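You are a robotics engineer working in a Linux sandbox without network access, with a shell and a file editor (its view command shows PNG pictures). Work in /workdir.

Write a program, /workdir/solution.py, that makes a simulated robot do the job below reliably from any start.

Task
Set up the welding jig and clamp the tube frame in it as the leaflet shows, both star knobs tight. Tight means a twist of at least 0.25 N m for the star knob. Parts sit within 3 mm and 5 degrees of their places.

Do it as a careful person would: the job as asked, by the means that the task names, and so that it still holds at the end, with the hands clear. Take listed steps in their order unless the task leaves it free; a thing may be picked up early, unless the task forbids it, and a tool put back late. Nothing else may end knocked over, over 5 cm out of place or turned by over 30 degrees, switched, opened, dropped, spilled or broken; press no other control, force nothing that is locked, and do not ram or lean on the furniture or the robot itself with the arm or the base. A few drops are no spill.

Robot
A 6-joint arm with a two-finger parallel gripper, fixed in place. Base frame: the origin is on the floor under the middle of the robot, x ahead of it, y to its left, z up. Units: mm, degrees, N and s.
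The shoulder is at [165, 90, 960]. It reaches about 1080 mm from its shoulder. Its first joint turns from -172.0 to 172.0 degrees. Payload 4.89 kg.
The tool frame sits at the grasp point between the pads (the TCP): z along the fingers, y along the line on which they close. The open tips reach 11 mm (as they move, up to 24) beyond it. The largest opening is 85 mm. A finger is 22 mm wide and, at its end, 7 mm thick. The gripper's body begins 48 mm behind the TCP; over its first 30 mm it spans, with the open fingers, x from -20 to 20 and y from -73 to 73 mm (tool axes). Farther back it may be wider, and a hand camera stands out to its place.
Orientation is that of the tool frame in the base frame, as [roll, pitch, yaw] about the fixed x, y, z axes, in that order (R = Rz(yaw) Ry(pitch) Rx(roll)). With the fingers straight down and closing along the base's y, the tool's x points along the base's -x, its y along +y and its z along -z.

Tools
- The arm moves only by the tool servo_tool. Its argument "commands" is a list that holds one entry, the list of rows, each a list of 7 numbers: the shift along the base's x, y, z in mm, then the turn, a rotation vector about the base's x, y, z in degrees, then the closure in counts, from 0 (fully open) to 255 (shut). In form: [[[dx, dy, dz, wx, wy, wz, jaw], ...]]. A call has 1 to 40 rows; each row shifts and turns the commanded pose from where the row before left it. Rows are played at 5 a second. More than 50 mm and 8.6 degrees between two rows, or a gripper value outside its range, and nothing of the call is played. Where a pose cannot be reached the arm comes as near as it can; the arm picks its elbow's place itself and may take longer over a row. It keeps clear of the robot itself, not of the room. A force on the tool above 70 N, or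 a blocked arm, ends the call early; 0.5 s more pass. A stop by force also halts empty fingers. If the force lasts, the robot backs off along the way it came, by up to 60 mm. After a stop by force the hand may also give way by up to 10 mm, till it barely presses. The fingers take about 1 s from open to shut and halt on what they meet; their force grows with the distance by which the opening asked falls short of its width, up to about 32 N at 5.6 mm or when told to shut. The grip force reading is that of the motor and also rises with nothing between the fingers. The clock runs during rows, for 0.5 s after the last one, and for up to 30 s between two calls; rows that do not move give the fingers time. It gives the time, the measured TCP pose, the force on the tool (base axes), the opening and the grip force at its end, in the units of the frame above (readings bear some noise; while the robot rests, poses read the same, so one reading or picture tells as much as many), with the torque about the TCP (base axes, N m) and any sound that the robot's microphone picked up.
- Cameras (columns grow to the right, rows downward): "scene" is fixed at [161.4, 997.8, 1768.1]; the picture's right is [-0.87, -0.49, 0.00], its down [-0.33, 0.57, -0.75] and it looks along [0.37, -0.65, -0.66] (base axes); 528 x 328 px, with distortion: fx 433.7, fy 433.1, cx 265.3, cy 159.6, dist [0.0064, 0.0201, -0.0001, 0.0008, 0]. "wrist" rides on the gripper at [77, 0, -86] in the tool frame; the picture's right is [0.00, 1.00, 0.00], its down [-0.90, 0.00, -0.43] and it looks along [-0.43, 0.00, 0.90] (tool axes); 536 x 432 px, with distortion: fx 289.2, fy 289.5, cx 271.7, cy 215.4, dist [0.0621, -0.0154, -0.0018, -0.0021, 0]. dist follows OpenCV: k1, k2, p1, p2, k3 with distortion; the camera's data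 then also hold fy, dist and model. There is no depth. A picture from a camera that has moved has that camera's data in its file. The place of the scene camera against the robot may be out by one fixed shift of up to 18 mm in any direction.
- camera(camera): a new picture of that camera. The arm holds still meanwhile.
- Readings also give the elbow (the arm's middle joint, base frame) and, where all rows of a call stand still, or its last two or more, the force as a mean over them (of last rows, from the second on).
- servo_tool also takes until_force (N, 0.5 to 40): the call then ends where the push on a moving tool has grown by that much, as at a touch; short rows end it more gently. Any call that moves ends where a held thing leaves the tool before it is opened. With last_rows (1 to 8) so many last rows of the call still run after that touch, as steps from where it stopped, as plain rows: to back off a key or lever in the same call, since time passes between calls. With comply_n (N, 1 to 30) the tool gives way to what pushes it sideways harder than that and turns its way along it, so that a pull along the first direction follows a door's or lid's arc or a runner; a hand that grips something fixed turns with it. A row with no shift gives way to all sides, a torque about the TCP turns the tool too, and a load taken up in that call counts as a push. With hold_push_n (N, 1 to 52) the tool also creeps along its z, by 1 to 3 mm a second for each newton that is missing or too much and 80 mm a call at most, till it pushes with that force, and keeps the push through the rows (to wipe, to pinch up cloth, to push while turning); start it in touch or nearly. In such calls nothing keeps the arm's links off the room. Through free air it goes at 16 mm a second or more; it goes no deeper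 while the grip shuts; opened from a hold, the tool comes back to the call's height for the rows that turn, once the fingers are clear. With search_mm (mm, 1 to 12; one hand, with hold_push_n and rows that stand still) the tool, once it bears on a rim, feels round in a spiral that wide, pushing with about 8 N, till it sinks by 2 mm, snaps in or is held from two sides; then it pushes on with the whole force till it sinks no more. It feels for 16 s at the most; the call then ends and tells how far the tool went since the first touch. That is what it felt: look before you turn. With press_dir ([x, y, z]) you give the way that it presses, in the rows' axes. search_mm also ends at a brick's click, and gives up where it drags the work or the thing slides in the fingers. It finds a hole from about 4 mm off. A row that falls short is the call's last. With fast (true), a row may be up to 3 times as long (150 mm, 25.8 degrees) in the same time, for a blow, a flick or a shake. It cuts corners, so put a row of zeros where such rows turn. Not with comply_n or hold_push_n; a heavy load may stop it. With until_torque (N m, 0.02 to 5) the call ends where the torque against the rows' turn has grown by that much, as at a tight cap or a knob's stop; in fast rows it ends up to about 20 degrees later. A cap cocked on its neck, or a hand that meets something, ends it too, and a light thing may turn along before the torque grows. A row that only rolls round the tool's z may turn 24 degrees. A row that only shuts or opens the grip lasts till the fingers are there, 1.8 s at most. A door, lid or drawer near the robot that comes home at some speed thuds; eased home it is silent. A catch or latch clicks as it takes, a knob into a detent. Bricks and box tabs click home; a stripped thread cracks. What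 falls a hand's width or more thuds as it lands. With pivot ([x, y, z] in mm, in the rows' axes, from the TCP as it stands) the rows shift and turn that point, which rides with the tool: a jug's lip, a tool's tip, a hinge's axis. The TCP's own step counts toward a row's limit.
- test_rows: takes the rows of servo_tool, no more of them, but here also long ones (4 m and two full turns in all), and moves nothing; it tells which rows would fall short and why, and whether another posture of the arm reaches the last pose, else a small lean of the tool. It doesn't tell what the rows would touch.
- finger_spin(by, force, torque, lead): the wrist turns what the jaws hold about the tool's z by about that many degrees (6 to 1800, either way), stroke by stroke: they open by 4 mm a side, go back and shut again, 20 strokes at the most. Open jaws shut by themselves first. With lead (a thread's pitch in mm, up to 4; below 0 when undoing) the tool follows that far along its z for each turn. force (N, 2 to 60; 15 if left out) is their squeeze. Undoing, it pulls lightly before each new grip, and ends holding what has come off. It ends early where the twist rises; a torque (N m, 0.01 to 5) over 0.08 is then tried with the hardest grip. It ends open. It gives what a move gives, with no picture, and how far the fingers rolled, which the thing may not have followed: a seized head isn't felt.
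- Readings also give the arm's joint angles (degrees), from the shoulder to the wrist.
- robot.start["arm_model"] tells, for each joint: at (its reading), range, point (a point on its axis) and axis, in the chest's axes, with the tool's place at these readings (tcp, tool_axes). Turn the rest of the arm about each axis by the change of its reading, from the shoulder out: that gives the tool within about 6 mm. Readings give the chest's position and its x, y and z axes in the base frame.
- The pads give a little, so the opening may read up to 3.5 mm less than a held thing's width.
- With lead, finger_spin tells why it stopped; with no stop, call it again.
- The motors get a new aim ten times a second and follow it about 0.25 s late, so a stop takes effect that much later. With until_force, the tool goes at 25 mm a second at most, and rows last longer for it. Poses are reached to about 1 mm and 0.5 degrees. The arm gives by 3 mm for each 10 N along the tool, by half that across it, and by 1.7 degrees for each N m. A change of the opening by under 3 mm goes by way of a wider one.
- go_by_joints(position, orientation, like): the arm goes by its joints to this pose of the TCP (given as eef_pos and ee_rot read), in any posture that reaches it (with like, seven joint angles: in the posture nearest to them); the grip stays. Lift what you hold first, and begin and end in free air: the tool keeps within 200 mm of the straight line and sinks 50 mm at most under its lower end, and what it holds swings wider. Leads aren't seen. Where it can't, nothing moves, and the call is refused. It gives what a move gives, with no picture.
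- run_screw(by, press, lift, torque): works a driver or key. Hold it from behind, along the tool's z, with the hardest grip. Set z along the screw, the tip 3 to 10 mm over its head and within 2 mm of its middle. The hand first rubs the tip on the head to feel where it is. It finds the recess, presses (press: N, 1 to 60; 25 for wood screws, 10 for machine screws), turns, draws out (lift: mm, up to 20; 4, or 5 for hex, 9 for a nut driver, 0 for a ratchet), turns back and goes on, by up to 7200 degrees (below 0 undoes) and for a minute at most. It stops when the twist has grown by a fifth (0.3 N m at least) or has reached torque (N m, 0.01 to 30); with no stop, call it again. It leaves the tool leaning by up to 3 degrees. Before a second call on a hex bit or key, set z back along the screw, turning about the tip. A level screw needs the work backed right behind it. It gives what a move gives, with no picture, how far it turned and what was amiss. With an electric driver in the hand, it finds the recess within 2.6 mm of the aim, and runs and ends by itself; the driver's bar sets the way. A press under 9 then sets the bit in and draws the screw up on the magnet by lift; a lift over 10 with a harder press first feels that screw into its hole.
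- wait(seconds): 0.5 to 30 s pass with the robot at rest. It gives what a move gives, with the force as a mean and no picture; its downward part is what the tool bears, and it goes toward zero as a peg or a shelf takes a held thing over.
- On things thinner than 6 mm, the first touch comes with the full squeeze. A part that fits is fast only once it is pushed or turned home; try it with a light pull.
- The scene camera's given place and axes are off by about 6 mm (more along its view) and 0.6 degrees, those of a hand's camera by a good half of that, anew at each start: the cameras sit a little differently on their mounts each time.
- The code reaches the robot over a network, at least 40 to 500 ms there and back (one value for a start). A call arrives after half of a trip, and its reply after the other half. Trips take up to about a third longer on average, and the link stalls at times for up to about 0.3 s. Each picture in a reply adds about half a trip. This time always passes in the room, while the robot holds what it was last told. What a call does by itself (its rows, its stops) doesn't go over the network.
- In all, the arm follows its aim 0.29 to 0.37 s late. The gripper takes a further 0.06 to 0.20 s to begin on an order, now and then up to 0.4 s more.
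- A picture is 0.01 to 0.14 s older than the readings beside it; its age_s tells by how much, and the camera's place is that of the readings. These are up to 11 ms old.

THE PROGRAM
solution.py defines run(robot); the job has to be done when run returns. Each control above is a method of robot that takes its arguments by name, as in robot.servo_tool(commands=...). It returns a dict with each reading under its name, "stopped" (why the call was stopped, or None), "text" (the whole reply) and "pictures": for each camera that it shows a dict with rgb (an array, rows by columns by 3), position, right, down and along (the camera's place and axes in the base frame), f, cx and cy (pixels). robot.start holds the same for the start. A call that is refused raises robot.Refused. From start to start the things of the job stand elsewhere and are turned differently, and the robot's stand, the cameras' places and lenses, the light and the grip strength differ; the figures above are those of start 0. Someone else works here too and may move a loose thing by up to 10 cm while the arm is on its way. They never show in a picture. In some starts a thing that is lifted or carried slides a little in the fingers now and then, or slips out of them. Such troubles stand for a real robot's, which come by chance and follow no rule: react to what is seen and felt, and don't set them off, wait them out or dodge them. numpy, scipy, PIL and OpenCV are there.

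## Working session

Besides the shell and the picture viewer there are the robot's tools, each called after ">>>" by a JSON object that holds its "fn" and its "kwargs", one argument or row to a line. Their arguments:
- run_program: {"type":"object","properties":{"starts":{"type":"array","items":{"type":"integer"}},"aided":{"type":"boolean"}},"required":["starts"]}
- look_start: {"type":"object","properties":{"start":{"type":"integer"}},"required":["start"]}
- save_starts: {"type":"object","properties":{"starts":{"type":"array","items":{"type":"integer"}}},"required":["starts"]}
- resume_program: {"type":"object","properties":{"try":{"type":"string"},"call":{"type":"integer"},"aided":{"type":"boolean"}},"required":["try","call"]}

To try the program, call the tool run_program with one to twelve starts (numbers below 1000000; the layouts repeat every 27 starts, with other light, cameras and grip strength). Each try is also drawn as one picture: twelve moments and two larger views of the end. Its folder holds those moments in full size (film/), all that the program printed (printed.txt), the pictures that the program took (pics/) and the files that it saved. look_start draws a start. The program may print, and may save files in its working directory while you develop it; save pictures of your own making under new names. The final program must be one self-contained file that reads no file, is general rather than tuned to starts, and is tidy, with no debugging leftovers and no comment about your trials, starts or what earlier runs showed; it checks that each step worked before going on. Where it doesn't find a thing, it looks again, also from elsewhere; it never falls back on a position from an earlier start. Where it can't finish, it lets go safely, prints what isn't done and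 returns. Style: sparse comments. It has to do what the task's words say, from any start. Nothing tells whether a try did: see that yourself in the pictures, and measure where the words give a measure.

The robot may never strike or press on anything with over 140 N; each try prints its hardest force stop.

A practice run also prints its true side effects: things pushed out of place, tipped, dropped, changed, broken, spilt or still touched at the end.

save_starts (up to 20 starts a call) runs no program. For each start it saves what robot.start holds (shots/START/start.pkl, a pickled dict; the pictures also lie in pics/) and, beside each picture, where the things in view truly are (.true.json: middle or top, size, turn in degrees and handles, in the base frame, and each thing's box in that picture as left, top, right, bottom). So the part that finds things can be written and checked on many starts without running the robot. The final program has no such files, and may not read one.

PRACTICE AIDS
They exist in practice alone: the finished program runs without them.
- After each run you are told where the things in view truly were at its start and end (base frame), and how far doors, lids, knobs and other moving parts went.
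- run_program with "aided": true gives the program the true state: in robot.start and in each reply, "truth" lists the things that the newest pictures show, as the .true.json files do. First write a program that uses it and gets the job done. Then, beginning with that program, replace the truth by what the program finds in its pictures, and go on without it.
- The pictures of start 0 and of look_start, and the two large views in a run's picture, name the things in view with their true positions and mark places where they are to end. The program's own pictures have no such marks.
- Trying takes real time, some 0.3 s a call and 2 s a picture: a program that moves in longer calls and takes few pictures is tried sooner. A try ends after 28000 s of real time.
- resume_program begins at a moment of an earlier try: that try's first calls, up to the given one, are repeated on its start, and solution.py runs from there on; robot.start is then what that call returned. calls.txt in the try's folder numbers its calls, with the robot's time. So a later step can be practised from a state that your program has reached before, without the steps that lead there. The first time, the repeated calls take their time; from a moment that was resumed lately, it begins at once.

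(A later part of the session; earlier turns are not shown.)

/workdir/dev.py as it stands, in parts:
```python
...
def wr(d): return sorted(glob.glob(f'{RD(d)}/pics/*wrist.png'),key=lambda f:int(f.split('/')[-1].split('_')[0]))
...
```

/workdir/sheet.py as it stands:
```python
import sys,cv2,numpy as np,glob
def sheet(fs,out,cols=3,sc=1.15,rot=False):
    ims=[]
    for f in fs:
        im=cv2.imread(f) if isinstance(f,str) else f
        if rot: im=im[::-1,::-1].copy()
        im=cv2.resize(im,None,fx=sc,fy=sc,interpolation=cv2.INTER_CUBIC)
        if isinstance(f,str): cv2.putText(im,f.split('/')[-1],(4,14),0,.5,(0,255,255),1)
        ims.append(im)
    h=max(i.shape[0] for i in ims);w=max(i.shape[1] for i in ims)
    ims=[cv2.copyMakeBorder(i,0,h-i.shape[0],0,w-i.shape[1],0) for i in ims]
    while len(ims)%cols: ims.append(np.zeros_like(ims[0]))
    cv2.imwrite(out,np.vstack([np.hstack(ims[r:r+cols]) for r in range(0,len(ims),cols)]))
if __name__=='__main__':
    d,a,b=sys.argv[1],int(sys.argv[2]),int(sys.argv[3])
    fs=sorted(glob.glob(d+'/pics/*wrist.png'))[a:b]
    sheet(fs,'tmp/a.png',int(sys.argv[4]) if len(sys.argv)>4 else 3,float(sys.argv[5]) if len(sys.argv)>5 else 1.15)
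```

>>> {"fn": "run_program", "kwargs": {
  "starts": [136,137,138,139,140,141,142,143,144,145,146,147]
}}

```text
start 136: the program ran to its end; ended at 1472 s after 619 calls; force stops 0; side effects: none; picture: runs/023_start136/film.png
truly, at the start (base frame, mm): stop pin middle [389.0, -389.0, 766.0], turned -140.0 degrees; stop pin middle [835.0, -446.0, 766.0], turned -25.0 degrees; stop pin middle [711.0, -591.0, 766.0], turned 150.0 degrees; stop pin middle [544.0, -552.0, 766.0], turned -51.0 degrees; stop pin middle [855.0, -396.0, 766.0], turned 31.0 degrees; stop pin middle [393.0, -285.0, 766.0], turned -71.0 degrees; long frame tube middle [554.0, 24.0, 752.0], turned -3.0 degrees; short frame tube middle [484.0, 176.0, 752.0], turned 179.0 degrees; locating pin middle [707.0, -295.0, 773.0], turned -134.0 degrees; hinge barrel middle [390.0, -336.0, 751.0], turned 118.0 degrees; bridge clamp middle [769.0, -667.0, 746.0], turned -175.0 degrees; thick washer middle [367.0, -485.0, 745.0], turned -32.0 degrees; long frame tube middle [612.0, 89.0, 752.0], turned -6.0 degrees; short frame tube middle [532.0, 335.0, 752.0], turned -131.0 degrees; locating pin middle [585.0, -672.0, 773.0], turned 105.0 degrees; hinge barrel middle [755.0, -99.0, 751.0], turned 22.0 degrees
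truly, at the end (base frame, mm): stop pin middle [650.0, -100.0, 776.0], turned -109.0 degrees; stop pin middle [450.0, -300.0, 776.0], turned -78.0 degrees; stop pin middle [500.0, -351.0, 776.0], turned 146.0 degrees; stop pin middle [650.0, -300.0, 776.0], turned -32.0 degrees; stop pin middle [450.0, -100.0, 776.0], turned 26.0 degrees; stop pin middle [600.0, -50.0, 776.0], turned -55.0 degrees; long frame tube middle [475.0, -200.0, 784.0], turned 90.0 degrees; short frame tube middle [550.0, -75.0, 784.0], turned 0.0 degrees; locating pin middle [550.0, -100.0, 783.0], turned 166.0 degrees; hinge barrel middle [549.0, -300.0, 786.0], turned 59.0 degrees; bridge clamp middle [550.0, -250.0, 803.0], turned -90.0 degrees; thick washer middle [550.0, -151.0, 814.0], turned -47.0 degrees; long frame tube middle [625.0, -201.0, 784.0], turned -90.0 degrees; short frame tube middle [550.0, -326.0, 784.0], turned -180.0 degrees; locating pin middle [550.0, -300.0, 783.0], turned 75.0 degrees; hinge barrel middle [550.0, -100.0, 786.0], turned -54.0 degrees
The frame is clamped in the jig and both knobs are tight.
calls 619 cpu 71

start 137: the program ran to its end; ended at 1409 s after 624 calls; force stops 0; side effects: none; picture: runs/023_start137/film.png
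truly, at the start (base frame, mm): stop pin middle [585.0, 101.0, 766.0], turned -41.0 degrees; stop pin middle [566.0, -253.0, 766.0], turned 37.0 degrees; stop pin middle [694.0, -432.0, 766.0], turned 149.0 degrees; stop pin middle [1002.0, -265.0, 766.0], turned -162.0 degrees; stop pin middle [875.0, -206.0, 766.0], turned 176.0 degrees; stop pin middle [585.0, -164.0, 766.0], turned 175.0 degrees; long frame tube middle [776.0, 237.0, 752.0], turned 3.0 degrees; short frame tube middle [662.0, 497.0, 752.0], turned 172.0 degrees; locating pin middle [605.0, -458.0, 773.0], turned 102.0 degrees; hinge barrel middle [906.0, -118.0, 751.0], turned 88.0 degrees; bridge clamp middle [759.0, -256.0, 746.0], turned 38.0 degrees; thick washer middle [915.0, -271.0, 745.0], turned 11.0 degrees; long frame tube middle [762.0, 318.0, 752.0], turned -3.0 degrees; short frame tube middle [705.0, 403.0, 752.0], turned 25.0 degrees; locating pin middle [796.0, -364.0, 773.0], turned -88.0 degrees; hinge barrel middle [754.0, -385.0, 751.0], turned 20.0 degrees
truly, at the end (base frame, mm): stop pin middle [850.0, 100.0, 776.0], turned -40.0 degrees; stop pin middle [700.0, -150.0, 776.0], turned 37.0 degrees; stop pin middle [650.0, 100.0, 776.0], turned -136.0 degrees; stop pin middle [650.0, -100.0, 776.0], turned -146.0 degrees; stop pin middle [850.0, -100.0, 776.0], turned -154.0 degrees; stop pin middle [800.0, 150.0, 776.0], turned -154.0 degrees; long frame tube middle [825.0, 0.0, 784.0], turned -90.0 degrees; short frame tube middle [749.0, -125.0, 784.0], turned 180.0 degrees; locating pin middle [750.0, -100.0, 783.0], turned 56.0 degrees; hinge barrel middle [751.0, 100.0, 786.0], turned 13.0 degrees; bridge clamp middle [750.0, 51.0, 803.0], turned 90.0 degrees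; thick washer middle [750.0, -50.0, 814.0], turned 26.0 degrees; long frame tube middle [675.0, 1.0, 784.0], turned 90.0 degrees; short frame tube middle [750.0, 125.0, 784.0], turned 0.0 degrees; locating pin middle [750.0, 100.0, 783.0], turned 33.0 degrees; hinge barrel middle [749.0, -99.0, 786.0], turned -25.0 degrees
The frame is clamped in the jig and both knobs are tight.
calls 624 cpu 75

start 138: the program ran to its end; ended at 1799 s after 768 calls; force stops 0; side effects: none; picture: runs/023_start138/film.png
truly, at the start (base frame, mm): stop pin middle [578.0, -462.0, 766.0], turned -143.0 degrees; stop pin middle [580.0, -262.0, 766.0], turned 141.0 degrees; stop pin middle [622.0, -621.0, 766.0], turned 117.0 degrees; stop pin middle [673.0, -358.0, 766.0], turned -11.0 degrees; stop pin middle [559.0, -318.0, 766.0], turned 156.0 degrees; stop pin middle [573.0, -639.0, 766.0], turned 138.0 degrees; long frame tube middle [798.0, 99.0, 752.0], turned 0.0 degrees; short frame tube middle [783.0, 229.0, 752.0], turned 175.0 degrees; locating pin middle [893.0, -594.0, 773.0], turned -86.0 degrees; hinge barrel middle [969.0, -416.0, 751.0], turned 42.0 degrees; bridge clamp middle [721.0, -447.0, 746.0], turned 2.0 degrees; thick washer middle [903.0, -417.0, 745.0], turned -68.0 degrees; long frame tube middle [759.0, 153.0, 752.0], turned 3.0 degrees; short frame tube middle [688.0, 307.0, 752.0], turned 172.0 degrees; locating pin middle [763.0, -581.0, 773.0], turned -127.0 degrees; hinge barrel middle [891.0, -295.0, 751.0], turned -93.0 degrees
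truly, at the end (base frame, mm): stop pin middle [800.0, 0.0, 776.0], turned -158.0 degrees; stop pin middle [850.0, -50.0, 776.0], turned 171.0 degrees; stop pin middle [700.0, -301.0, 776.0], turned 146.0 degrees; stop pin middle [650.0, -250.0, 776.0], turned 4.0 degrees; stop pin middle [850.0, -250.0, 776.0], turned 172.0 degrees; stop pin middle [650.0, -50.0, 776.0], turned 170.0 degrees; long frame tube middle [825.0, -150.0, 784.0], turned -90.0 degrees; short frame tube middle [750.0, -275.0, 784.0], turned -180.0 degrees; locating pin middle [750.0, -251.0, 783.0], turned -146.0 degrees; hinge barrel middle [750.0, -251.0, 786.0], turned -33.0 degrees; bridge clamp middle [749.0, -199.0, 803.0], turned 90.0 degrees; thick washer middle [751.0, -200.0, 814.0], turned -32.0 degrees; long frame tube middle [674.0, -149.0, 784.0], turned 90.0 degrees; short frame tube middle [750.0, -25.0, 784.0], turned 0.0 degrees; locating pin middle [750.0, -50.0, 783.0], turned -171.0 degrees; hinge barrel middle [749.0, -49.0, 786.0], turned 177.0 degrees
The frame is clamped in the jig and both knobs are tight.
calls 768 cpu 108

start 139: the program ran to its end; ended at 1595 s after 877 calls; force stops 0; side effects: none; picture: runs/023_start139/film.png
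truly, at the start (base frame, mm): stop pin middle [636.0, -259.0, 766.0], turned -66.0 degrees; stop pin middle [570.0, -95.0, 768.0], turned 126.0 degrees; stop pin middle [466.0, -211.0, 766.0], turned -162.0 degrees; stop pin middle [497.0, 90.0, 766.0], turned 177.0 degrees; stop pin middle [889.0, -133.0, 766.0], turned 90.0 degrees; stop pin middle [833.0, -212.0, 766.0], turned 58.0 degrees; long frame tube middle [840.0, 202.0, 752.0], turned -103.0 degrees; short frame tube middle [639.0, 722.0, 752.0], turned 2.0 degrees; locating pin middle [576.0, -313.0, 773.0], turned -135.0 degrees; hinge barrel middle [794.0, 0.0, 751.0], turned 32.0 degrees; bridge clamp middle [621.0, -93.0, 746.0], turned -1.0 degrees; thick washer middle [486.0, -299.0, 745.0], turned -148.0 degrees; long frame tube middle [748.0, 436.0, 752.0], turned 166.0 degrees; short frame tube middle [657.0, 581.0, 752.0], turned 157.0 degrees; locating pin middle [724.0, -220.0, 773.0], turned -25.0 degrees; hinge barrel middle [811.0, -300.0, 751.0], turned 82.0 degrees
truly, at the end (base frame, mm): stop pin middle [600.0, 50.0, 776.0], turned -50.0 degrees; stop pin middle [550.0, 100.0, 776.0], turned 156.0 degrees; stop pin middle [550.0, 300.0, 776.0], turned -117.0 degrees; stop pin middle [750.0, 300.0, 776.0], turned -168.0 degrees; stop pin middle [750.0, 100.0, 776.0], turned 104.0 degrees; stop pin middle [700.0, 350.0, 776.0], turned 101.0 degrees; long frame tube middle [657.0, -340.0, 752.0], turned -150.0 degrees; short frame tube middle [639.0, 722.0, 752.0], turned 2.0 degrees; locating pin middle [576.0, -313.0, 773.0], turned -135.0 degrees; hinge barrel middle [794.0, 0.0, 751.0], turned 32.0 degrees; bridge clamp middle [621.0, -93.0, 746.0], turned -1.0 degrees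; long frame tube middle [722.0, 200.0, 784.0], turned 90.0 degrees; short frame tube middle [657.0, 581.0, 752.0], turned 157.0 degrees; hinge barrel middle [811.0, -300.0, 751.0], turned 82.0 degrees; bridge clamp middle [705.0, -101.0, 746.0], turned -10.0 degrees; thick washer middle [868.0, -88.0, 745.0], turned -139.0 degrees
Not done: the long tube does not sit in its place; still to be mounted: long tube, short tube, short tube, locating pin, locating pin, hinge barrel, hinge barrel, bridge clamp, bridge clamp, washer, washer, star knob, star knob
calls 877 cpu 111

start 140: the program ran to its end; ended at 1552 s after 642 calls; force stops 0; side effects: none; picture: runs/023_start140/film.png
truly, at the start (base frame, mm): stop pin middle [593.0, -524.0, 766.0], turned 113.0 degrees; stop pin middle [731.0, -254.0, 766.0], turned 9.0 degrees; stop pin middle [737.0, -312.0, 766.0], turned -49.0 degrees; stop pin middle [568.0, -33.0, 766.0], turned 22.0 degrees; stop pin middle [656.0, -573.0, 766.0], turned 77.0 degrees; stop pin middle [708.0, -382.0, 766.0], turned 35.0 degrees; long frame tube middle [706.0, 174.0, 752.0], turned 1.0 degrees; short frame tube middle [715.0, 322.0, 752.0], turned 172.0 degrees; locating pin middle [948.0, -430.0, 773.0], turned -80.0 degrees; bridge clamp middle [852.0, -342.0, 746.0], turned -13.0 degrees; thick washer middle [777.0, -557.0, 745.0], turned -176.0 degrees; long frame tube middle [837.0, 242.0, 752.0], turned -8.0 degrees; short frame tube middle [696.0, 421.0, 752.0], turned 25.0 degrees; locating pin middle [739.0, -520.0, 750.0], turned 51.0 degrees; hinge barrel middle [583.0, -219.0, 751.0], turned 43.0 degrees; bridge clamp middle [792.0, -370.0, 746.0], turned -1.0 degrees
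truly, at the end (base frame, mm): stop pin middle [700.0, -200.0, 776.0], turned 143.0 degrees; stop pin middle [800.0, 100.0, 776.0], turned 84.0 degrees; stop pin middle [850.0, -150.0, 776.0], turned -34.0 degrees; stop pin middle [850.0, 50.0, 776.0], turned 37.0 degrees; stop pin middle [650.0, 50.0, 776.0], turned 122.0 degrees; stop pin middle [650.0, -150.0, 776.0], turned 50.0 degrees; long frame tube middle [825.0, -49.0, 784.0], turned -90.0 degrees; short frame tube middle [750.0, -176.0, 784.0], turned 180.0 degrees; locating pin middle [750.0, 50.0, 783.0], turned -142.0 degrees; hinge barrel middle [749.0, 51.0, 786.0], turned -112.0 degrees; bridge clamp middle [751.0, -99.0, 803.0], turned 90.0 degrees; thick washer middle [750.0, 1.0, 814.0], turned -147.0 degrees; long frame tube middle [675.0, -50.0, 784.0], turned 90.0 degrees; short frame tube middle [750.0, 75.0, 784.0], turned 0.0 degrees; locating pin middle [750.0, -150.0, 783.0], turned -56.0 degrees; hinge barrel middle [749.0, -149.0, 786.0], turned -17.0 degrees
The frame is clamped in the jig and both knobs are tight.
calls 642 cpu 82

start 141: the program ran to its end; ended at 1407 s after 541 calls; force stops 0; side effects: none; picture: runs/023_start141/film.png
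truly, at the start (base frame, mm): stop pin middle [346.0, -491.0, 766.0], turned 95.0 degrees; stop pin middle [121.0, -489.0, 766.0], turned 139.0 degrees; stop pin middle [188.0, -485.0, 766.0], turned -97.0 degrees; stop pin middle [426.0, -541.0, 766.0], turned 134.0 degrees; stop pin middle [469.0, -424.0, 766.0], turned 68.0 degrees; stop pin middle [393.0, -237.0, 766.0], turned -83.0 degrees; long frame tube middle [797.0, -114.0, 752.0], turned -42.0 degrees; short frame tube middle [835.0, 76.0, 752.0], turned 138.0 degrees; locating pin middle [641.0, -577.0, 773.0], turned -68.0 degrees; hinge barrel middle [794.0, -299.0, 751.0], turned -30.0 degrees; bridge clamp middle [251.0, -613.0, 746.0], turned -16.0 degrees; thick washer middle [353.0, -556.0, 745.0], turned -45.0 degrees; long frame tube middle [795.0, -20.0, 752.0], turned -46.0 degrees; short frame tube middle [1026.0, -58.0, 752.0], turned 59.0 degrees; locating pin middle [266.0, -337.0, 773.0], turned 90.0 degrees; hinge barrel middle [412.0, -409.0, 751.0], turned -132.0 degrees
truly, at the end (base frame, mm): stop pin middle [459.0, -318.0, 776.0], turned 112.0 degrees; stop pin middle [460.0, -247.0, 776.0], turned -161.0 degrees; stop pin middle [601.0, -106.0, 776.0], turned -36.0 degrees; stop pin middle [601.0, -389.0, 776.0], turned 164.0 degrees; stop pin middle [742.0, -248.0, 776.0], turned 98.0 degrees; stop pin middle [743.0, -176.0, 776.0], turned -53.0 degrees; long frame tube middle [654.0, -301.0, 784.0], turned -135.0 degrees; short frame tube middle [690.0, -159.0, 784.0], turned -45.0 degrees; locating pin middle [672.0, -176.0, 783.0], turned 37.0 degrees; hinge barrel middle [672.0, -176.0, 786.0], turned 45.0 degrees; bridge clamp middle [566.0, -283.0, 803.0], turned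 45.0 degrees; thick washer middle [637.0, -213.0, 814.0], turned 0.0 degrees; long frame tube middle [548.0, -194.0, 784.0], turned 45.0 degrees; short frame tube middle [512.0, -336.0, 784.0], turned 135.0 degrees; locating pin middle [531.0, -318.0, 783.0], turned 30.0 degrees; hinge barrel middle [531.0, -318.0, 786.0], turned 153.0 degrees
The frame is clamped in the jig and both knobs are tight.
calls 541 cpu 63

start 142: the program ran to its end; ended at 1383 s after 613 calls; force stops 0; side effects: none; picture: runs/023_start142/film.png
truly, at the start (base frame, mm): stop pin middle [785.0, 31.0, 766.0], turned -151.0 degrees; stop pin middle [453.0, 122.0, 752.0], turned 93.0 degrees; stop pin middle [878.0, 46.0, 766.0], turned 16.0 degrees; stop pin middle [397.0, 227.0, 766.0], turned 169.0 degrees; stop pin middle [639.0, -27.0, 766.0], turned 91.0 degrees; stop pin middle [660.0, 429.0, 766.0], turned 63.0 degrees; long frame tube middle [316.0, 576.0, 752.0], turned -144.0 degrees; short frame tube middle [74.0, 619.0, 752.0], turned -14.0 degrees; locating pin middle [897.0, 291.0, 773.0], turned -166.0 degrees; hinge barrel middle [802.0, 412.0, 751.0], turned 19.0 degrees; bridge clamp middle [682.0, 151.0, 746.0], turned 51.0 degrees; thick washer middle [878.0, 168.0, 745.0], turned 112.0 degrees; long frame tube middle [263.0, 626.0, 752.0], turned 48.0 degrees; short frame tube middle [295.0, 765.0, 752.0], turned -146.0 degrees; locating pin middle [747.0, -30.0, 773.0], turned 16.0 degrees; hinge barrel middle [530.0, 542.0, 751.0], turned 151.0 degrees
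truly, at the end (base frame, mm): stop pin middle [389.0, 531.0, 776.0], turned -91.0 degrees; stop pin middle [460.0, 247.0, 776.0], turned 41.0 degrees; stop pin middle [530.0, 247.0, 776.0], turned 32.0 degrees; stop pin middle [601.0, 389.0, 776.0], turned -176.0 degrees; stop pin middle [318.0, 388.0, 776.0], turned 77.0 degrees; stop pin middle [460.0, 531.0, 776.0], turned 79.0 degrees; long frame tube middle [406.0, 336.0, 784.0], turned 135.0 degrees; short frame tube middle [371.0, 478.0, 784.0], turned 45.0 degrees; locating pin middle [389.0, 459.0, 783.0], turned -48.0 degrees; hinge barrel middle [531.0, 318.0, 786.0], turned -41.0 degrees; bridge clamp middle [424.0, 424.0, 803.0], turned 135.0 degrees; thick washer middle [495.0, 354.0, 814.0], turned 142.0 degrees; long frame tube middle [513.0, 442.0, 784.0], turned -45.0 degrees; short frame tube middle [548.0, 301.0, 784.0], turned -135.0 degrees; locating pin middle [531.0, 318.0, 783.0], turned -13.0 degrees; hinge barrel middle [389.0, 459.0, 786.0], turned -119.0 degrees
The frame is clamped in the jig and both knobs are tight.
calls 613 cpu 53

start 143: the program ran to its end; ended at 1474 s after 574 calls; force stops 0; side effects: none; picture: runs/023_start143/film.png
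truly, at the start (base frame, mm): stop pin middle [591.0, -173.0, 766.0], turned 91.0 degrees; stop pin middle [711.0, -571.0, 766.0], turned -41.0 degrees; stop pin middle [841.0, -433.0, 766.0], turned -157.0 degrees; stop pin middle [578.0, -399.0, 766.0], turned 81.0 degrees; stop pin middle [897.0, -314.0, 766.0], turned -132.0 degrees; stop pin middle [617.0, -607.0, 766.0], turned -102.0 degrees; long frame tube middle [833.0, 114.0, 752.0], turned 172.0 degrees; short frame tube middle [699.0, 311.0, 752.0], turned 167.0 degrees; locating pin middle [614.0, -305.0, 773.0], turned 73.0 degrees; hinge barrel middle [850.0, -362.0, 751.0], turned 98.0 degrees; bridge clamp middle [733.0, -408.0, 746.0], turned -2.0 degrees; thick washer middle [832.0, -559.0, 745.0], turned 147.0 degrees; long frame tube middle [724.0, 213.0, 752.0], turned 178.0 degrees; short frame tube middle [716.0, 419.0, 752.0], turned 158.0 degrees; locating pin middle [764.0, -595.0, 773.0], turned 126.0 degrees; hinge barrel middle [656.0, -304.0, 751.0], turned 174.0 degrees
truly, at the end (base frame, mm): stop pin middle [850.0, 0.0, 776.0], turned 107.0 degrees; stop pin middle [650.0, 0.0, 776.0], turned -11.0 degrees; stop pin middle [800.0, 50.0, 776.0], turned -112.0 degrees; stop pin middle [700.0, -250.0, 776.0], turned 53.0 degrees; stop pin middle [850.0, -200.0, 776.0], turned -132.0 degrees; stop pin middle [650.0, -200.0, 776.0], turned -72.0 degrees; long frame tube middle [674.0, -100.0, 784.0], turned 90.0 degrees; short frame tube middle [750.0, -225.0, 784.0], turned -180.0 degrees; locating pin middle [750.0, 0.0, 783.0], turned 26.0 degrees; hinge barrel middle [750.0, -1.0, 786.0], turned 37.0 degrees; bridge clamp middle [750.0, -51.0, 803.0], turned 90.0 degrees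; thick washer middle [750.0, -51.0, 814.0], turned -78.0 degrees; long frame tube middle [825.0, -101.0, 784.0], turned -90.0 degrees; short frame tube middle [750.0, 25.0, 784.0], turned 0.0 degrees; locating pin middle [750.0, -200.0, 783.0], turned 81.0 degrees; hinge barrel middle [750.0, -201.0, 786.0], turned 173.0 degrees
The frame is clamped in the jig and both knobs are tight.
calls 574 cpu 57

start 144: the program ran to its end; ended at 1012 s after 527 calls; force stops 0; side effects: jig stop on the floor; picture: runs/023_start144/film.png
truly, at the start (base frame, mm): stop pin middle [803.0, -346.0, 766.0], turned 90.0 degrees; stop pin middle [581.0, -184.0, 766.0], turned 121.0 degrees; stop pin middle [577.0, -472.0, 766.0], turned -138.0 degrees; stop pin middle [825.0, -559.0, 766.0], turned -166.0 degrees; stop pin middle [751.0, -345.0, 766.0], turned -155.0 degrees; stop pin middle [573.0, -333.0, 766.0], turned -22.0 degrees; long frame tube middle [780.0, 145.0, 752.0], turned -3.0 degrees; short frame tube middle [726.0, 276.0, 752.0], turned 179.0 degrees; locating pin middle [717.0, -421.0, 773.0], turned -171.0 degrees; hinge barrel middle [832.0, -441.0, 751.0], turned -13.0 degrees; bridge clamp middle [659.0, -646.0, 746.0], turned 2.0 degrees; thick washer middle [982.0, -97.0, 745.0], turned 29.0 degrees; long frame tube middle [750.0, 200.0, 752.0], turned 1.0 degrees; short frame tube middle [705.0, 382.0, 752.0], turned -49.0 degrees; locating pin middle [917.0, -298.0, 773.0], turned -4.0 degrees; hinge barrel middle [622.0, -309.0, 751.0], turned 146.0 degrees
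truly, at the end (base frame, mm): stop pin middle [850.0, -200.0, 776.0], turned 90.0 degrees; stop pin middle [850.0, 0.0, 776.0], turned 136.0 degrees; stop pin middle [301.0, -413.0, 13.0], turned -113.0 degrees; stop pin middle [650.0, 0.0, 776.0], turned -121.0 degrees; stop pin middle [800.0, 50.0, 776.0], turned -125.0 degrees; stop pin middle [700.0, -250.0, 776.0], turned -37.0 degrees; long frame tube middle [780.0, 145.0, 752.0], turned -3.0 degrees; short frame tube middle [726.0, 276.0, 752.0], turned 179.0 degrees; locating pin middle [717.0, -421.0, 773.0], turned -171.0 degrees; hinge barrel middle [832.0, -441.0, 751.0], turned -13.0 degrees; bridge clamp middle [659.0, -646.0, 746.0], turned 2.0 degrees; thick washer middle [982.0, -97.0, 745.0], turned 29.0 degrees; long frame tube middle [750.0, 200.0, 752.0], turned 1.0 degrees; short frame tube middle [705.0, 382.0, 752.0], turned -49.0 degrees; locating pin middle [917.0, -298.0, 773.0], turned -4.0 degrees; hinge barrel middle [622.0, -309.0, 751.0], turned 146.0 degrees
Not done: no stop pin is to be seen; still to be mounted: stop pin, long tube, long tube, short tube, short tube, locating pin, locating pin, hinge barrel, hinge barrel, bridge clamp, bridge clamp, washer, washer, star knob, star knob
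calls 527 cpu 185

start 145: the program ran to its end; ended at 3034 s after 1432 calls; force stops 0; side effects: none; picture: runs/023_start145/film.png
truly, at the start (base frame, mm): stop pin middle [563.0, -376.0, 766.0], turned -86.0 degrees; stop pin middle [960.0, -413.0, 766.0], turned -42.0 degrees; stop pin middle [670.0, -534.0, 766.0], turned -85.0 degrees; stop pin middle [910.0, -583.0, 766.0], turned 120.0 degrees; stop pin middle [587.0, -55.0, 766.0], turned 8.0 degrees; stop pin middle [569.0, -184.0, 766.0], turned 113.0 degrees; long frame tube middle [736.0, 178.0, 752.0], turned -174.0 degrees; short frame tube middle [974.0, 453.0, 752.0], turned -3.0 degrees; locating pin middle [689.0, -248.0, 773.0], turned -36.0 degrees; hinge barrel middle [926.0, -226.0, 751.0], turned -12.0 degrees; bridge clamp middle [729.0, -393.0, 746.0], turned -5.0 degrees; thick washer middle [745.0, -568.0, 745.0], turned 11.0 degrees; long frame tube middle [727.0, 238.0, 752.0], turned 1.0 degrees; short frame tube middle [749.0, 343.0, 752.0], turned 173.0 degrees; locating pin middle [625.0, -552.0, 773.0], turned 86.0 degrees; hinge barrel middle [941.0, -307.0, 751.0], turned 57.0 degrees
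truly, at the end (base frame, mm): stop pin middle [800.0, 100.0, 776.0], turned -38.0 degrees; stop pin middle [650.0, 50.0, 776.0], turned -11.0 degrees; stop pin middle [700.0, -200.0, 776.0], turned -89.0 degrees; stop pin middle [650.0, -150.0, 776.0], turned 150.0 degrees; stop pin middle [850.0, 50.0, 776.0], turned 28.0 degrees; stop pin middle [850.0, -150.0, 776.0], turned 123.0 degrees; long frame tube middle [677.0, -65.0, 784.0], turned 91.0 degrees; short frame tube middle [801.0, 290.0, 752.0], turned 90.0 degrees; locating pin middle [689.0, 53.0, 781.0], turned 48.0 degrees; hinge barrel middle [704.0, 231.0, 751.0], turned 32.0 degrees; bridge clamp middle [729.0, -393.0, 746.0], turned -5.0 degrees; thick washer middle [745.0, -568.0, 745.0], turned 11.0 degrees; long frame tube middle [823.0, -56.0, 784.0], turned -91.0 degrees; short frame tube middle [750.0, 75.0, 784.0], turned 0.0 degrees; locating pin middle [661.0, 169.0, 750.0], turned 59.0 degrees; hinge barrel middle [704.0, 331.0, 751.0], turned -85.0 degrees
Not done: the short tube does not go into its place; still to be mounted: short tube, locating pin, locating pin, hinge barrel, hinge barrel, bridge clamp, bridge clamp, washer, washer, star knob, star knob
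calls 1432 cpu 337

start 146: the program ran to its end; ended at 1370 s after 544 calls; force stops 0; side effects: none; picture: runs/023_start146/film.png
truly, at the start (base frame, mm): stop pin middle [884.0, -384.0, 766.0], turned 60.0 degrees; stop pin middle [584.0, -427.0, 766.0], turned -117.0 degrees; stop pin middle [617.0, -576.0, 766.0], turned -108.0 degrees; stop pin middle [639.0, -293.0, 766.0], turned 173.0 degrees; stop pin middle [788.0, -401.0, 766.0], turned -123.0 degrees; stop pin middle [856.0, -289.0, 766.0], turned -106.0 degrees; long frame tube middle [783.0, 146.0, 752.0], turned 0.0 degrees; short frame tube middle [656.0, 343.0, 752.0], turned 35.0 degrees; locating pin middle [864.0, -626.0, 773.0], turned -120.0 degrees; hinge barrel middle [994.0, -259.0, 751.0], turned 134.0 degrees; bridge clamp middle [733.0, -410.0, 746.0], turned 0.0 degrees; thick washer middle [856.0, -463.0, 745.0], turned -8.0 degrees; long frame tube middle [750.0, 200.0, 752.0], turned 1.0 degrees; short frame tube middle [793.0, 447.0, 752.0], turned 102.0 degrees; locating pin middle [803.0, -308.0, 773.0], turned 163.0 degrees; hinge barrel middle [827.0, -549.0, 751.0], turned 2.0 degrees
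truly, at the end (base frame, mm): stop pin middle [650.0, 0.0, 776.0], turned 75.0 degrees; stop pin middle [700.0, -251.0, 776.0], turned -101.0 degrees; stop pin middle [850.0, -200.0, 776.0], turned -78.0 degrees; stop pin middle [800.0, 50.0, 776.0], turned -98.0 degrees; stop pin middle [850.0, 0.0, 776.0], turned -93.0 degrees; stop pin middle [650.0, -200.0, 776.0], turned -46.0 degrees; long frame tube middle [825.0, -100.0, 784.0], turned -90.0 degrees; short frame tube middle [750.0, 25.0, 784.0], turned 0.0 degrees; locating pin middle [750.0, -200.0, 783.0], turned 179.0 degrees; hinge barrel middle [750.0, -201.0, 786.0], turned 44.0 degrees; bridge clamp middle [750.0, -49.0, 803.0], turned 90.0 degrees; thick washer middle [750.0, -150.0, 814.0], turned 37.0 degrees; long frame tube middle [675.0, -100.0, 784.0], turned 90.0 degrees; short frame tube middle [750.0, -226.0, 784.0], turned 180.0 degrees; locating pin middle [750.0, 0.0, 783.0], turned 103.0 degrees; hinge barrel middle [750.0, 0.0, 786.0], turned -43.0 degrees
The frame is clamped in the jig and both knobs are tight.
calls 544 cpu 63

start 147: the program ran to its end; ended at 54 s after 32 calls; force stops 0; side effects: none; picture: runs/023_start147/film.png
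truly, at the start (base frame, mm): stop pin middle [931.0, -286.0, 766.0], turned 7.0 degrees; stop pin middle [617.0, -4.0, 766.0], turned 132.0 degrees; stop pin middle [687.0, -461.0, 766.0], turned 173.0 degrees; stop pin middle [944.0, -147.0, 766.0], turned 113.0 degrees; stop pin middle [867.0, -360.0, 766.0], turned 87.0 degrees; stop pin middle [797.0, -397.0, 766.0], turned 10.0 degrees; long frame tube middle [987.0, 172.0, 752.0], turned 81.0 degrees; short frame tube middle [753.0, 293.0, 752.0], turned -8.0 degrees; locating pin middle [690.0, -402.0, 773.0], turned -177.0 degrees; hinge barrel middle [698.0, -142.0, 751.0], turned -3.0 degrees; bridge clamp middle [811.0, -165.0, 746.0], turned -97.0 degrees; thick washer middle [765.0, -480.0, 745.0], turned 176.0 degrees; long frame tube middle [772.0, 392.0, 752.0], turned -10.0 degrees; short frame tube middle [741.0, 546.0, 752.0], turned -64.0 degrees; locating pin middle [796.0, -266.0, 773.0], turned -90.0 degrees; hinge barrel middle [1015.0, -173.0, 751.0], turned 47.0 degrees
truly, at the end (base frame, mm): stop pin middle [931.0, -286.0, 766.0], turned 7.0 degrees; stop pin middle [617.0, -4.0, 766.0], turned 132.0 degrees; stop pin middle [687.0, -461.0, 766.0], turned 173.0 degrees; stop pin middle [944.0, -147.0, 766.0], turned 113.0 degrees; stop pin middle [867.0, -360.0, 766.0], turned 87.0 degrees; stop pin middle [797.0, -397.0, 766.0], turned 10.0 degrees; long frame tube middle [987.0, 172.0, 752.0], turned 81.0 degrees; short frame tube middle [753.0, 293.0, 752.0], turned -8.0 degrees; locating pin middle [690.0, -402.0, 773.0], turned -177.0 degrees; hinge barrel middle [698.0, -142.0, 751.0], turned -3.0 degrees; bridge clamp middle [811.0, -165.0, 746.0], turned -97.0 degrees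; thick washer middle [765.0, -480.0, 745.0], turned 176.0 degrees; long frame tube middle [772.0, 392.0, 752.0], turned -10.0 degrees; short frame tube middle [741.0, 546.0, 752.0], turned -64.0 degrees; locating pin middle [796.0, -266.0, 773.0], turned -90.0 degrees; hinge barrel middle [1015.0, -173.0, 751.0], turned 47.0 degrees
Not done: the plate's holes could not be measured; still to be mounted: stop pin, long tube, short tube, locating pin, hinge barrel, bridge clamp, washer, star knob
calls 32 cpu 3
```

```bash
cd /workdir && python summ.py 023 | cut -c1-1800; cat src/b_plate.py
```

```text
023_start136 found 20 48!row 8: held thing 52+stop pin@[855,-398,766]q1.00 58+stop pin@[855,-399,766]q1.00 82!row 8: held thing 87+stop pin@[544,-552,766]q1.00 93+stop pin@[543,-552,766]q1.00 108sto17>-2 129sto17>-2 142!row 10: held thin 146+stop pin@[711,-590,766]q1.00 152+stop pin@[711,-590,766]q1.00 183sto17>-2 196!row 9: held thing 200+stop pin@[799,-465,752]ax[-0.86,-0.51,0]q0.96 206+stop pin@[798,-466,752]ax[-0.86,-0.51,0]q1.00 206shift stop pin 229+stop pin@[659,178,766]q1.00 242sto-2 n 294+long tube@[498,42,753]q0.97 294!fingers missed long tube n n n 406loc-2 424loc-2 458hin-3 483bri15>0 502bri16>2 END [0.2, 0.3, 0.4, 0.4, 0.2, 0.3] 

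023_start137 found 20 56sto17>-2 81sto-2 99sto-2 136sto19>-2 156sto18>-2 n n n n 333loc-2 447bri15>-0 506shift star knob 528+star knob@[718,279,753]q0.81 544low7 557shift star knob 578+star knob@[719,279,753]q0.84 595low8 END [0.5, 0.3, 0.7, 0.4, 0.4, 0.2] 

023_start138 found 20 62sto-2 96sto20>1 n 207!row 21: held thin 209recount 213+long tube@[703,-5,784]ax[-0.99,-0.16,0]q0.69 219+long tube@[701,-10,784]~q0.73 219shift long tube 245+long tube@[894,131,752]ax[-0,-1,0]q1.00 247shift long tube 276+long tube@[651,165,752]q0.97 n n 362!row 8: held thing 366+short tube@[782,236,752]q0.98 372+short tube@[782,236,752]q0.91 394+short tube@[750,185,752]q0.96 394!fingers missed short tube n 473loc-2 537!row 10: held thin 542+bridge clamp@[848,-487,746]q0.98 548+bridge clamp@[848,-487,746]q0.99 580bri14>-0 619!row 12: held thin 621recount 639+washer@[864,-416,745]q1.00 645+washer@[863,-415,745]q0.91 END [0.2, 0.8, 0.6, 0.3, 0.2, 0.3] 

023_start139 found 20 57sto20>-2 77sto20>-2 97sto20>-2 118sto20>-2 140sto20>-2 160sto18>-4 176!row 12: held thin 178recount 180+long tube@[837,201,752]q0.98 186+long tube@[836,202,752]q0.99 n n n 241!long tube does not sit in its place 241take_off long tube 245forget long tube 253low-3 262+long tube@[656,-340,752]q0.98 277+long tube@[682,487,752]q1.00 277!fingers missed long tube n n n 336!long tube does not sit in its place 336take_off long tube 341forget long tube 342!row 8: held thing 344recount 344reclaim long tube [75.0, 0.0, 0.0] n n n 393!long tube does not sit in its place 393take_off long tube 397forget long tube 403low-3 412+long tube@[694,459,752]q0.97,hinge barrel@[523,478,751]q0.47 n n n 468!long tube does not sit in its place 468take_off long tube 471forget long tube 477low-3 486+long tube@[694,458,752]q0.98 488+hinge barrel@[750,373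,751]q0.48 501lon4 n n n 539!long tube does not sit in its place 539take_off long tube 543forget long tube 551low-3 560+long tube@[694,458,752]q0.98 576lon3 n n n 614!long tube does not sit in its place 614take_off long tube 620forget long tube 628low-3 637+long tube@[694,459,752]q0.98 n n n 699!long tube does not sit in its place 699take_off long tube 

023_start140 found 20 78sto-2 95sto-2 154sto-2 n n n n 326loc-2 331shift locating pin 358+locating pin@[700,250,749]ax[0,-0.99,-0.12]q0.99 358shift locating pin 380+locating pin@[700,230,773]q0.99 491bri14>-0 578shift star knob 603+star knob@[721,230,753]q0.96 613low7 END [0.6, 0.2, 0.5, 0.6, 0.1, 1.0] 

023_start141 found 20 86sto17>-2 141sto-2 n n n n 295loc-2 356+hinge barrel@[402,-473,751]q1.00 356!fingers missed hinge barrel END [0.5, 0.2, 0.8, 0.4, 2.0, 0.7] 

023_start142 found 20 62sto-2 79sto17>-2 144shift stop pin 164+stop pin@[748,310,752]ax[-0,0.87,0]q0.98 164shift stop pin 186+stop pin@[749,311,766]q1.00 n n n n 385loc-2 481bri14>0 END [0.3, 0.5, 0.4, 0.3, 0.0, 0.6] 

023_start143 found 20 56sto-2 n n n n 314loc-2 409bri14>-0 435shift washer 456+washer@[700,280,745]q1.00 513shift star knob 538+star knob@[720,180,753]q0.97 548low7 END [0.2, 0.6, 0.4, 0.1, 0.0, 0.2] 

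023_start144 found 20 55sto-2 96sto-2 128!row 13: held thin 341!no stop pin is to be seen 526!no stop pin is to be seen END [] 

023_start145 found 20 57sto-2 73sto-2 93sto-2 112sto-2 n n n n 274shift short tube 300+short tube@[761,268,753]q0.99 318sho14 n 356loc20>15 367loc15>-5 390loc20>5 401loc4>-2 421hin18>8 432hin7>-5 457hin19>2 n n n n 508!short tube does not sit in its place 508take_off hinge barrel 511forget hinge barrel 528+hinge barrel@[704,230,751]q1.00 528take_off hinge barrel 534forget hinge barrel 534!fingers missed hinge barrel 534recount 541forget short tube 545reclaim short tube [-0.0, -125.0, 0.0] 549reclaim hinge barrel [0.0, -100.0, 4.0] 559+short tube@[757,-193,785]q0.75,hinge barrel@[753,-122,784]ax[-1,-0.01,0]q0.61 565+hinge barrel@[753,-122,784]ax[0.02,-1,0]q0.81 565shift short tube 582+short tube@[757,-194,783]~q0.88 582!fingers missed short tube 582shift hinge barrel 599low-3 608+hinge barrel@[704,330,751]q1.00 608shift short tube 636+short tube@[802,287,753]q0.99 636take_off locating pin 647forget locating pin 647!fingers missed locating pin 647recount 654reclaim locating pin [0.0, 100.0, -20.0] 667+locating pin@[781,-168,782]ax[0.71,-0,-0.12]q0.77 673+locating pin@[780,-168,782]ax[0.71,-0,-0.12]q0.75 673shift locating pin 694+locating pin@[662,168,750]ax[0.99,0.02,-0.12]q0.98 694take_off locating pin 700forget locating pin 700!fingers missed locating pin 700recount 707reclaim locating pin [0.0, -100.0, -20.0] 713+locating pin@[758,109,782]ax[0.99,0.09,-0.12]q0.53 731+locating pin@[676,138,752]ax[0.96,-0.25,-0.15]~q0.50 760+locating pin@[696,113,793]ax[0.96,-0.28,0.05]~q0.52 793+locating pin@[689,109,807]ax[-0.92,0.38,-0.12]q0.50 829+locating pin@[634,-196,773]q0.48 836take_off short tube 841forget short tube 841!fingers missed short tube 841recount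 845reclaim short tube [0.0, 125.0, 0.0] 855+short tube@[744,90,785]q0.77,locating pin@[656,115,773]q0.53 

023_start146 found 20 68sto18>-2 88sto-2 144sto-2 n n n n 315loc-2 372bri14>0 380shift bridge clamp 405+bridge clamp@[780,178,746]q0.98 END [0.4, 0.3, 0.8, 0.6, 0.7, 0.3] 

023_start147  


def dark_spots(view, z):
    """Places on the level z that look like holes in a dark grey plate."""
    step = 2.0
    middle = view.on_level([view.centre], z)[0]
    offsets = np.arange(-550, 551, step)
    grid = np.dstack(np.meshgrid(middle[0] + offsets, middle[1] + offsets, indexing="ij") + (np.full((len(offsets),) * 2, z),))
    pixels = view.project(grid)
    colour = view.sample(view.rgb, pixels) + 6.0
    shade = np.log(colour.mean(2))
    around = cv2.medianBlur(np.clip(shade * 45, 0, 255).astype(np.uint8), 17) / 45.0
    depth = around - cv2.GaussianBlur(shade, (0, 0), 1.6)
    wide = cv2.GaussianBlur(colour, (0, 0), 7.0)
    grey = np.log(wide.max(2) / wide.min(2)) < 0.55
    seen = cv2.erode(view.sees(pixels).astype(np.uint8), np.ones((11, 11))) > 0
    peaks = (depth == ndimage.maximum_filter(depth, 13)) & (depth > 0.25) & grey & seen
    return grid[peaks][:, :2]


def find_plate(view, z):
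    """The hole lattice in a picture: (pose, holes matched, whether all rows and columns show), or None."""
    spots = dark_spots(view, z)
    best = None
    for a, b in itertools.combinations(range(len(spots)), 2):
        if abs(np.linalg.norm(spots[b] - spots[a]) - PITCH) > 5:
            continue
        origin, along = complex(*spots[a]), complex(*(spots[b] - spots[a]))
        places = spots[:, 0] + 1j * spots[:, 1]
        for span in (1.6, 3.2, 7.5):
            cells = (places - origin) / along
            whole = np.round(cells)
            near = (np.abs(cells - whole) < 0.12) & (np.abs(cells) < span)
            if near.sum() < 4:
                break
            along, origin = np.linalg.lstsq(np.c_[whole[near], np.ones(near.sum())], places[near], rcond=None)[0]
        else:
            if best is None or near.sum() > len(best[0]):
                best = whole[near], origin, along
    if best is None or len(best[0]) < 12:
        return None
    cells, origin, along = best
    windows = []
    for quarter, i, j in itertools.product((1, 1j), range(-7, 8), range(-7, 8)):
        local = (cells - complex(i, j)) / quarter
        inside = local[(np.abs(local.real) < 2.5) & (np.abs(local.imag) < 3.5)]
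        if len(inside):
            windows.append((len(inside), -abs(inside.mean()), complex(i, j), quarter, inside))
    count, _, middle, quarter, inside = max(windows, key=lambda w: w[:2])
    centre, across = origin + along * middle, along * quarter
    complete = count >= 25 and np.ptp(inside.real) > 3.5 and np.ptp(inside.imag) > 5.5
    z = view.pose.p[2] - (view.pose.p[2] - z) * PITCH / abs(along)
    centre = view.pose.p[:2] + (np.array([centre.real, centre.imag]) - view.pose.p[:2]) * PITCH / abs(along)
    yaw = np.degrees(np.angle(across))
    if level(yaw)[:2] @ centre < 0:
        yaw += 180
    return Pose(np.r_[centre, z], turn(UP, yaw)), count, complete


def hole_rims(view, jig, names, reach):
    """Measured middles of these holes in the picture, as (points in the jig's frame, pixels)."""
    places, pixels = [], []
    grey = view.rgb.mean(2)
    for name in names:
        outline = view.project(jig(hole_at(name) + ring(HOLE_RADIUS)))
        normals = outward_normals(outline)
        shift = np.zeros(2)
        for search in (reach, 2.0):
            offset, strength = view.edges(outline + shift, normals, search, grey)
            good = strength > max(0.3 * np.median(strength), 2.0)
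            if good.sum() < 21:
                break
            design = np.c_[normals, np.ones(len(normals))][good]
            answer = np.linalg.lstsq(design, offset[good], rcond=None)[0]
            shift = shift + answer[:2]
        else:
            if np.std(design @ answer - offset[good]) < 0.25 and abs(answer[2]) < 0.8:
                places.append(hole_at(name))
                pixels.append(view.project(jig(hole_at(name))) + shift)
    return np.reshape(places, (-1, 3)), np.reshape(pixels, (-1, 2))


def calibrate(views, jig, mount):
    """Fits the jig's pose and the camera's mount error to the holes in these pictures."""
    def unpack(x):
        for view in views:
            view.remount(x[4:])
        return Pose(x[:3], turn(UP, x[3]))

    def misfit(x):
        pose = unpack(x)
        errors = [(v.project(pose(places)) - pixels).ravel() for v, (places, pixels) in zip(views, found)]
        return np.concatenate(errors + [x[4:7] * 0.1, x[7:] * 1.0])

    x = np.r_[jig.p, heading(jig.R[:, 0]), mount]
    for reach in (6.0, 4.0, 2.5):
        found = [hole_rims(view, unpack(x), HOLES, reach) for view in views]
        fit = least_squares(misfit, x, loss="soft_l1", f_scale=0.3)
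        x = fit.x
    return unpack(x), x[4:], [len(places) for places, _ in found], np.sqrt(np.mean(fit.fun ** 2))


def jig_offset(view, jig):
    """The small level shift by which the holes in this picture differ from where they are expected."""
    offset = np.zeros(3)
    for reach in (4.0, 2.5):
        places, pixels = hole_rims(view, jig.moved(offset), HOLES, reach)
        if len(places) < 3:
            return np.zeros(3)
        offset = np.median(view.on_level(pixels, jig.p[2]) - jig(places), 0)
    return offset
```

```bash
cd /workdir && python - <<'EOF'
from dev import *
fs=wr('023_start147'); print(len(fs))
sheet([cv2.imread(f) for f in fs[:9]],'tmp/a.png',3,1)
EOF
```

```text
17
```

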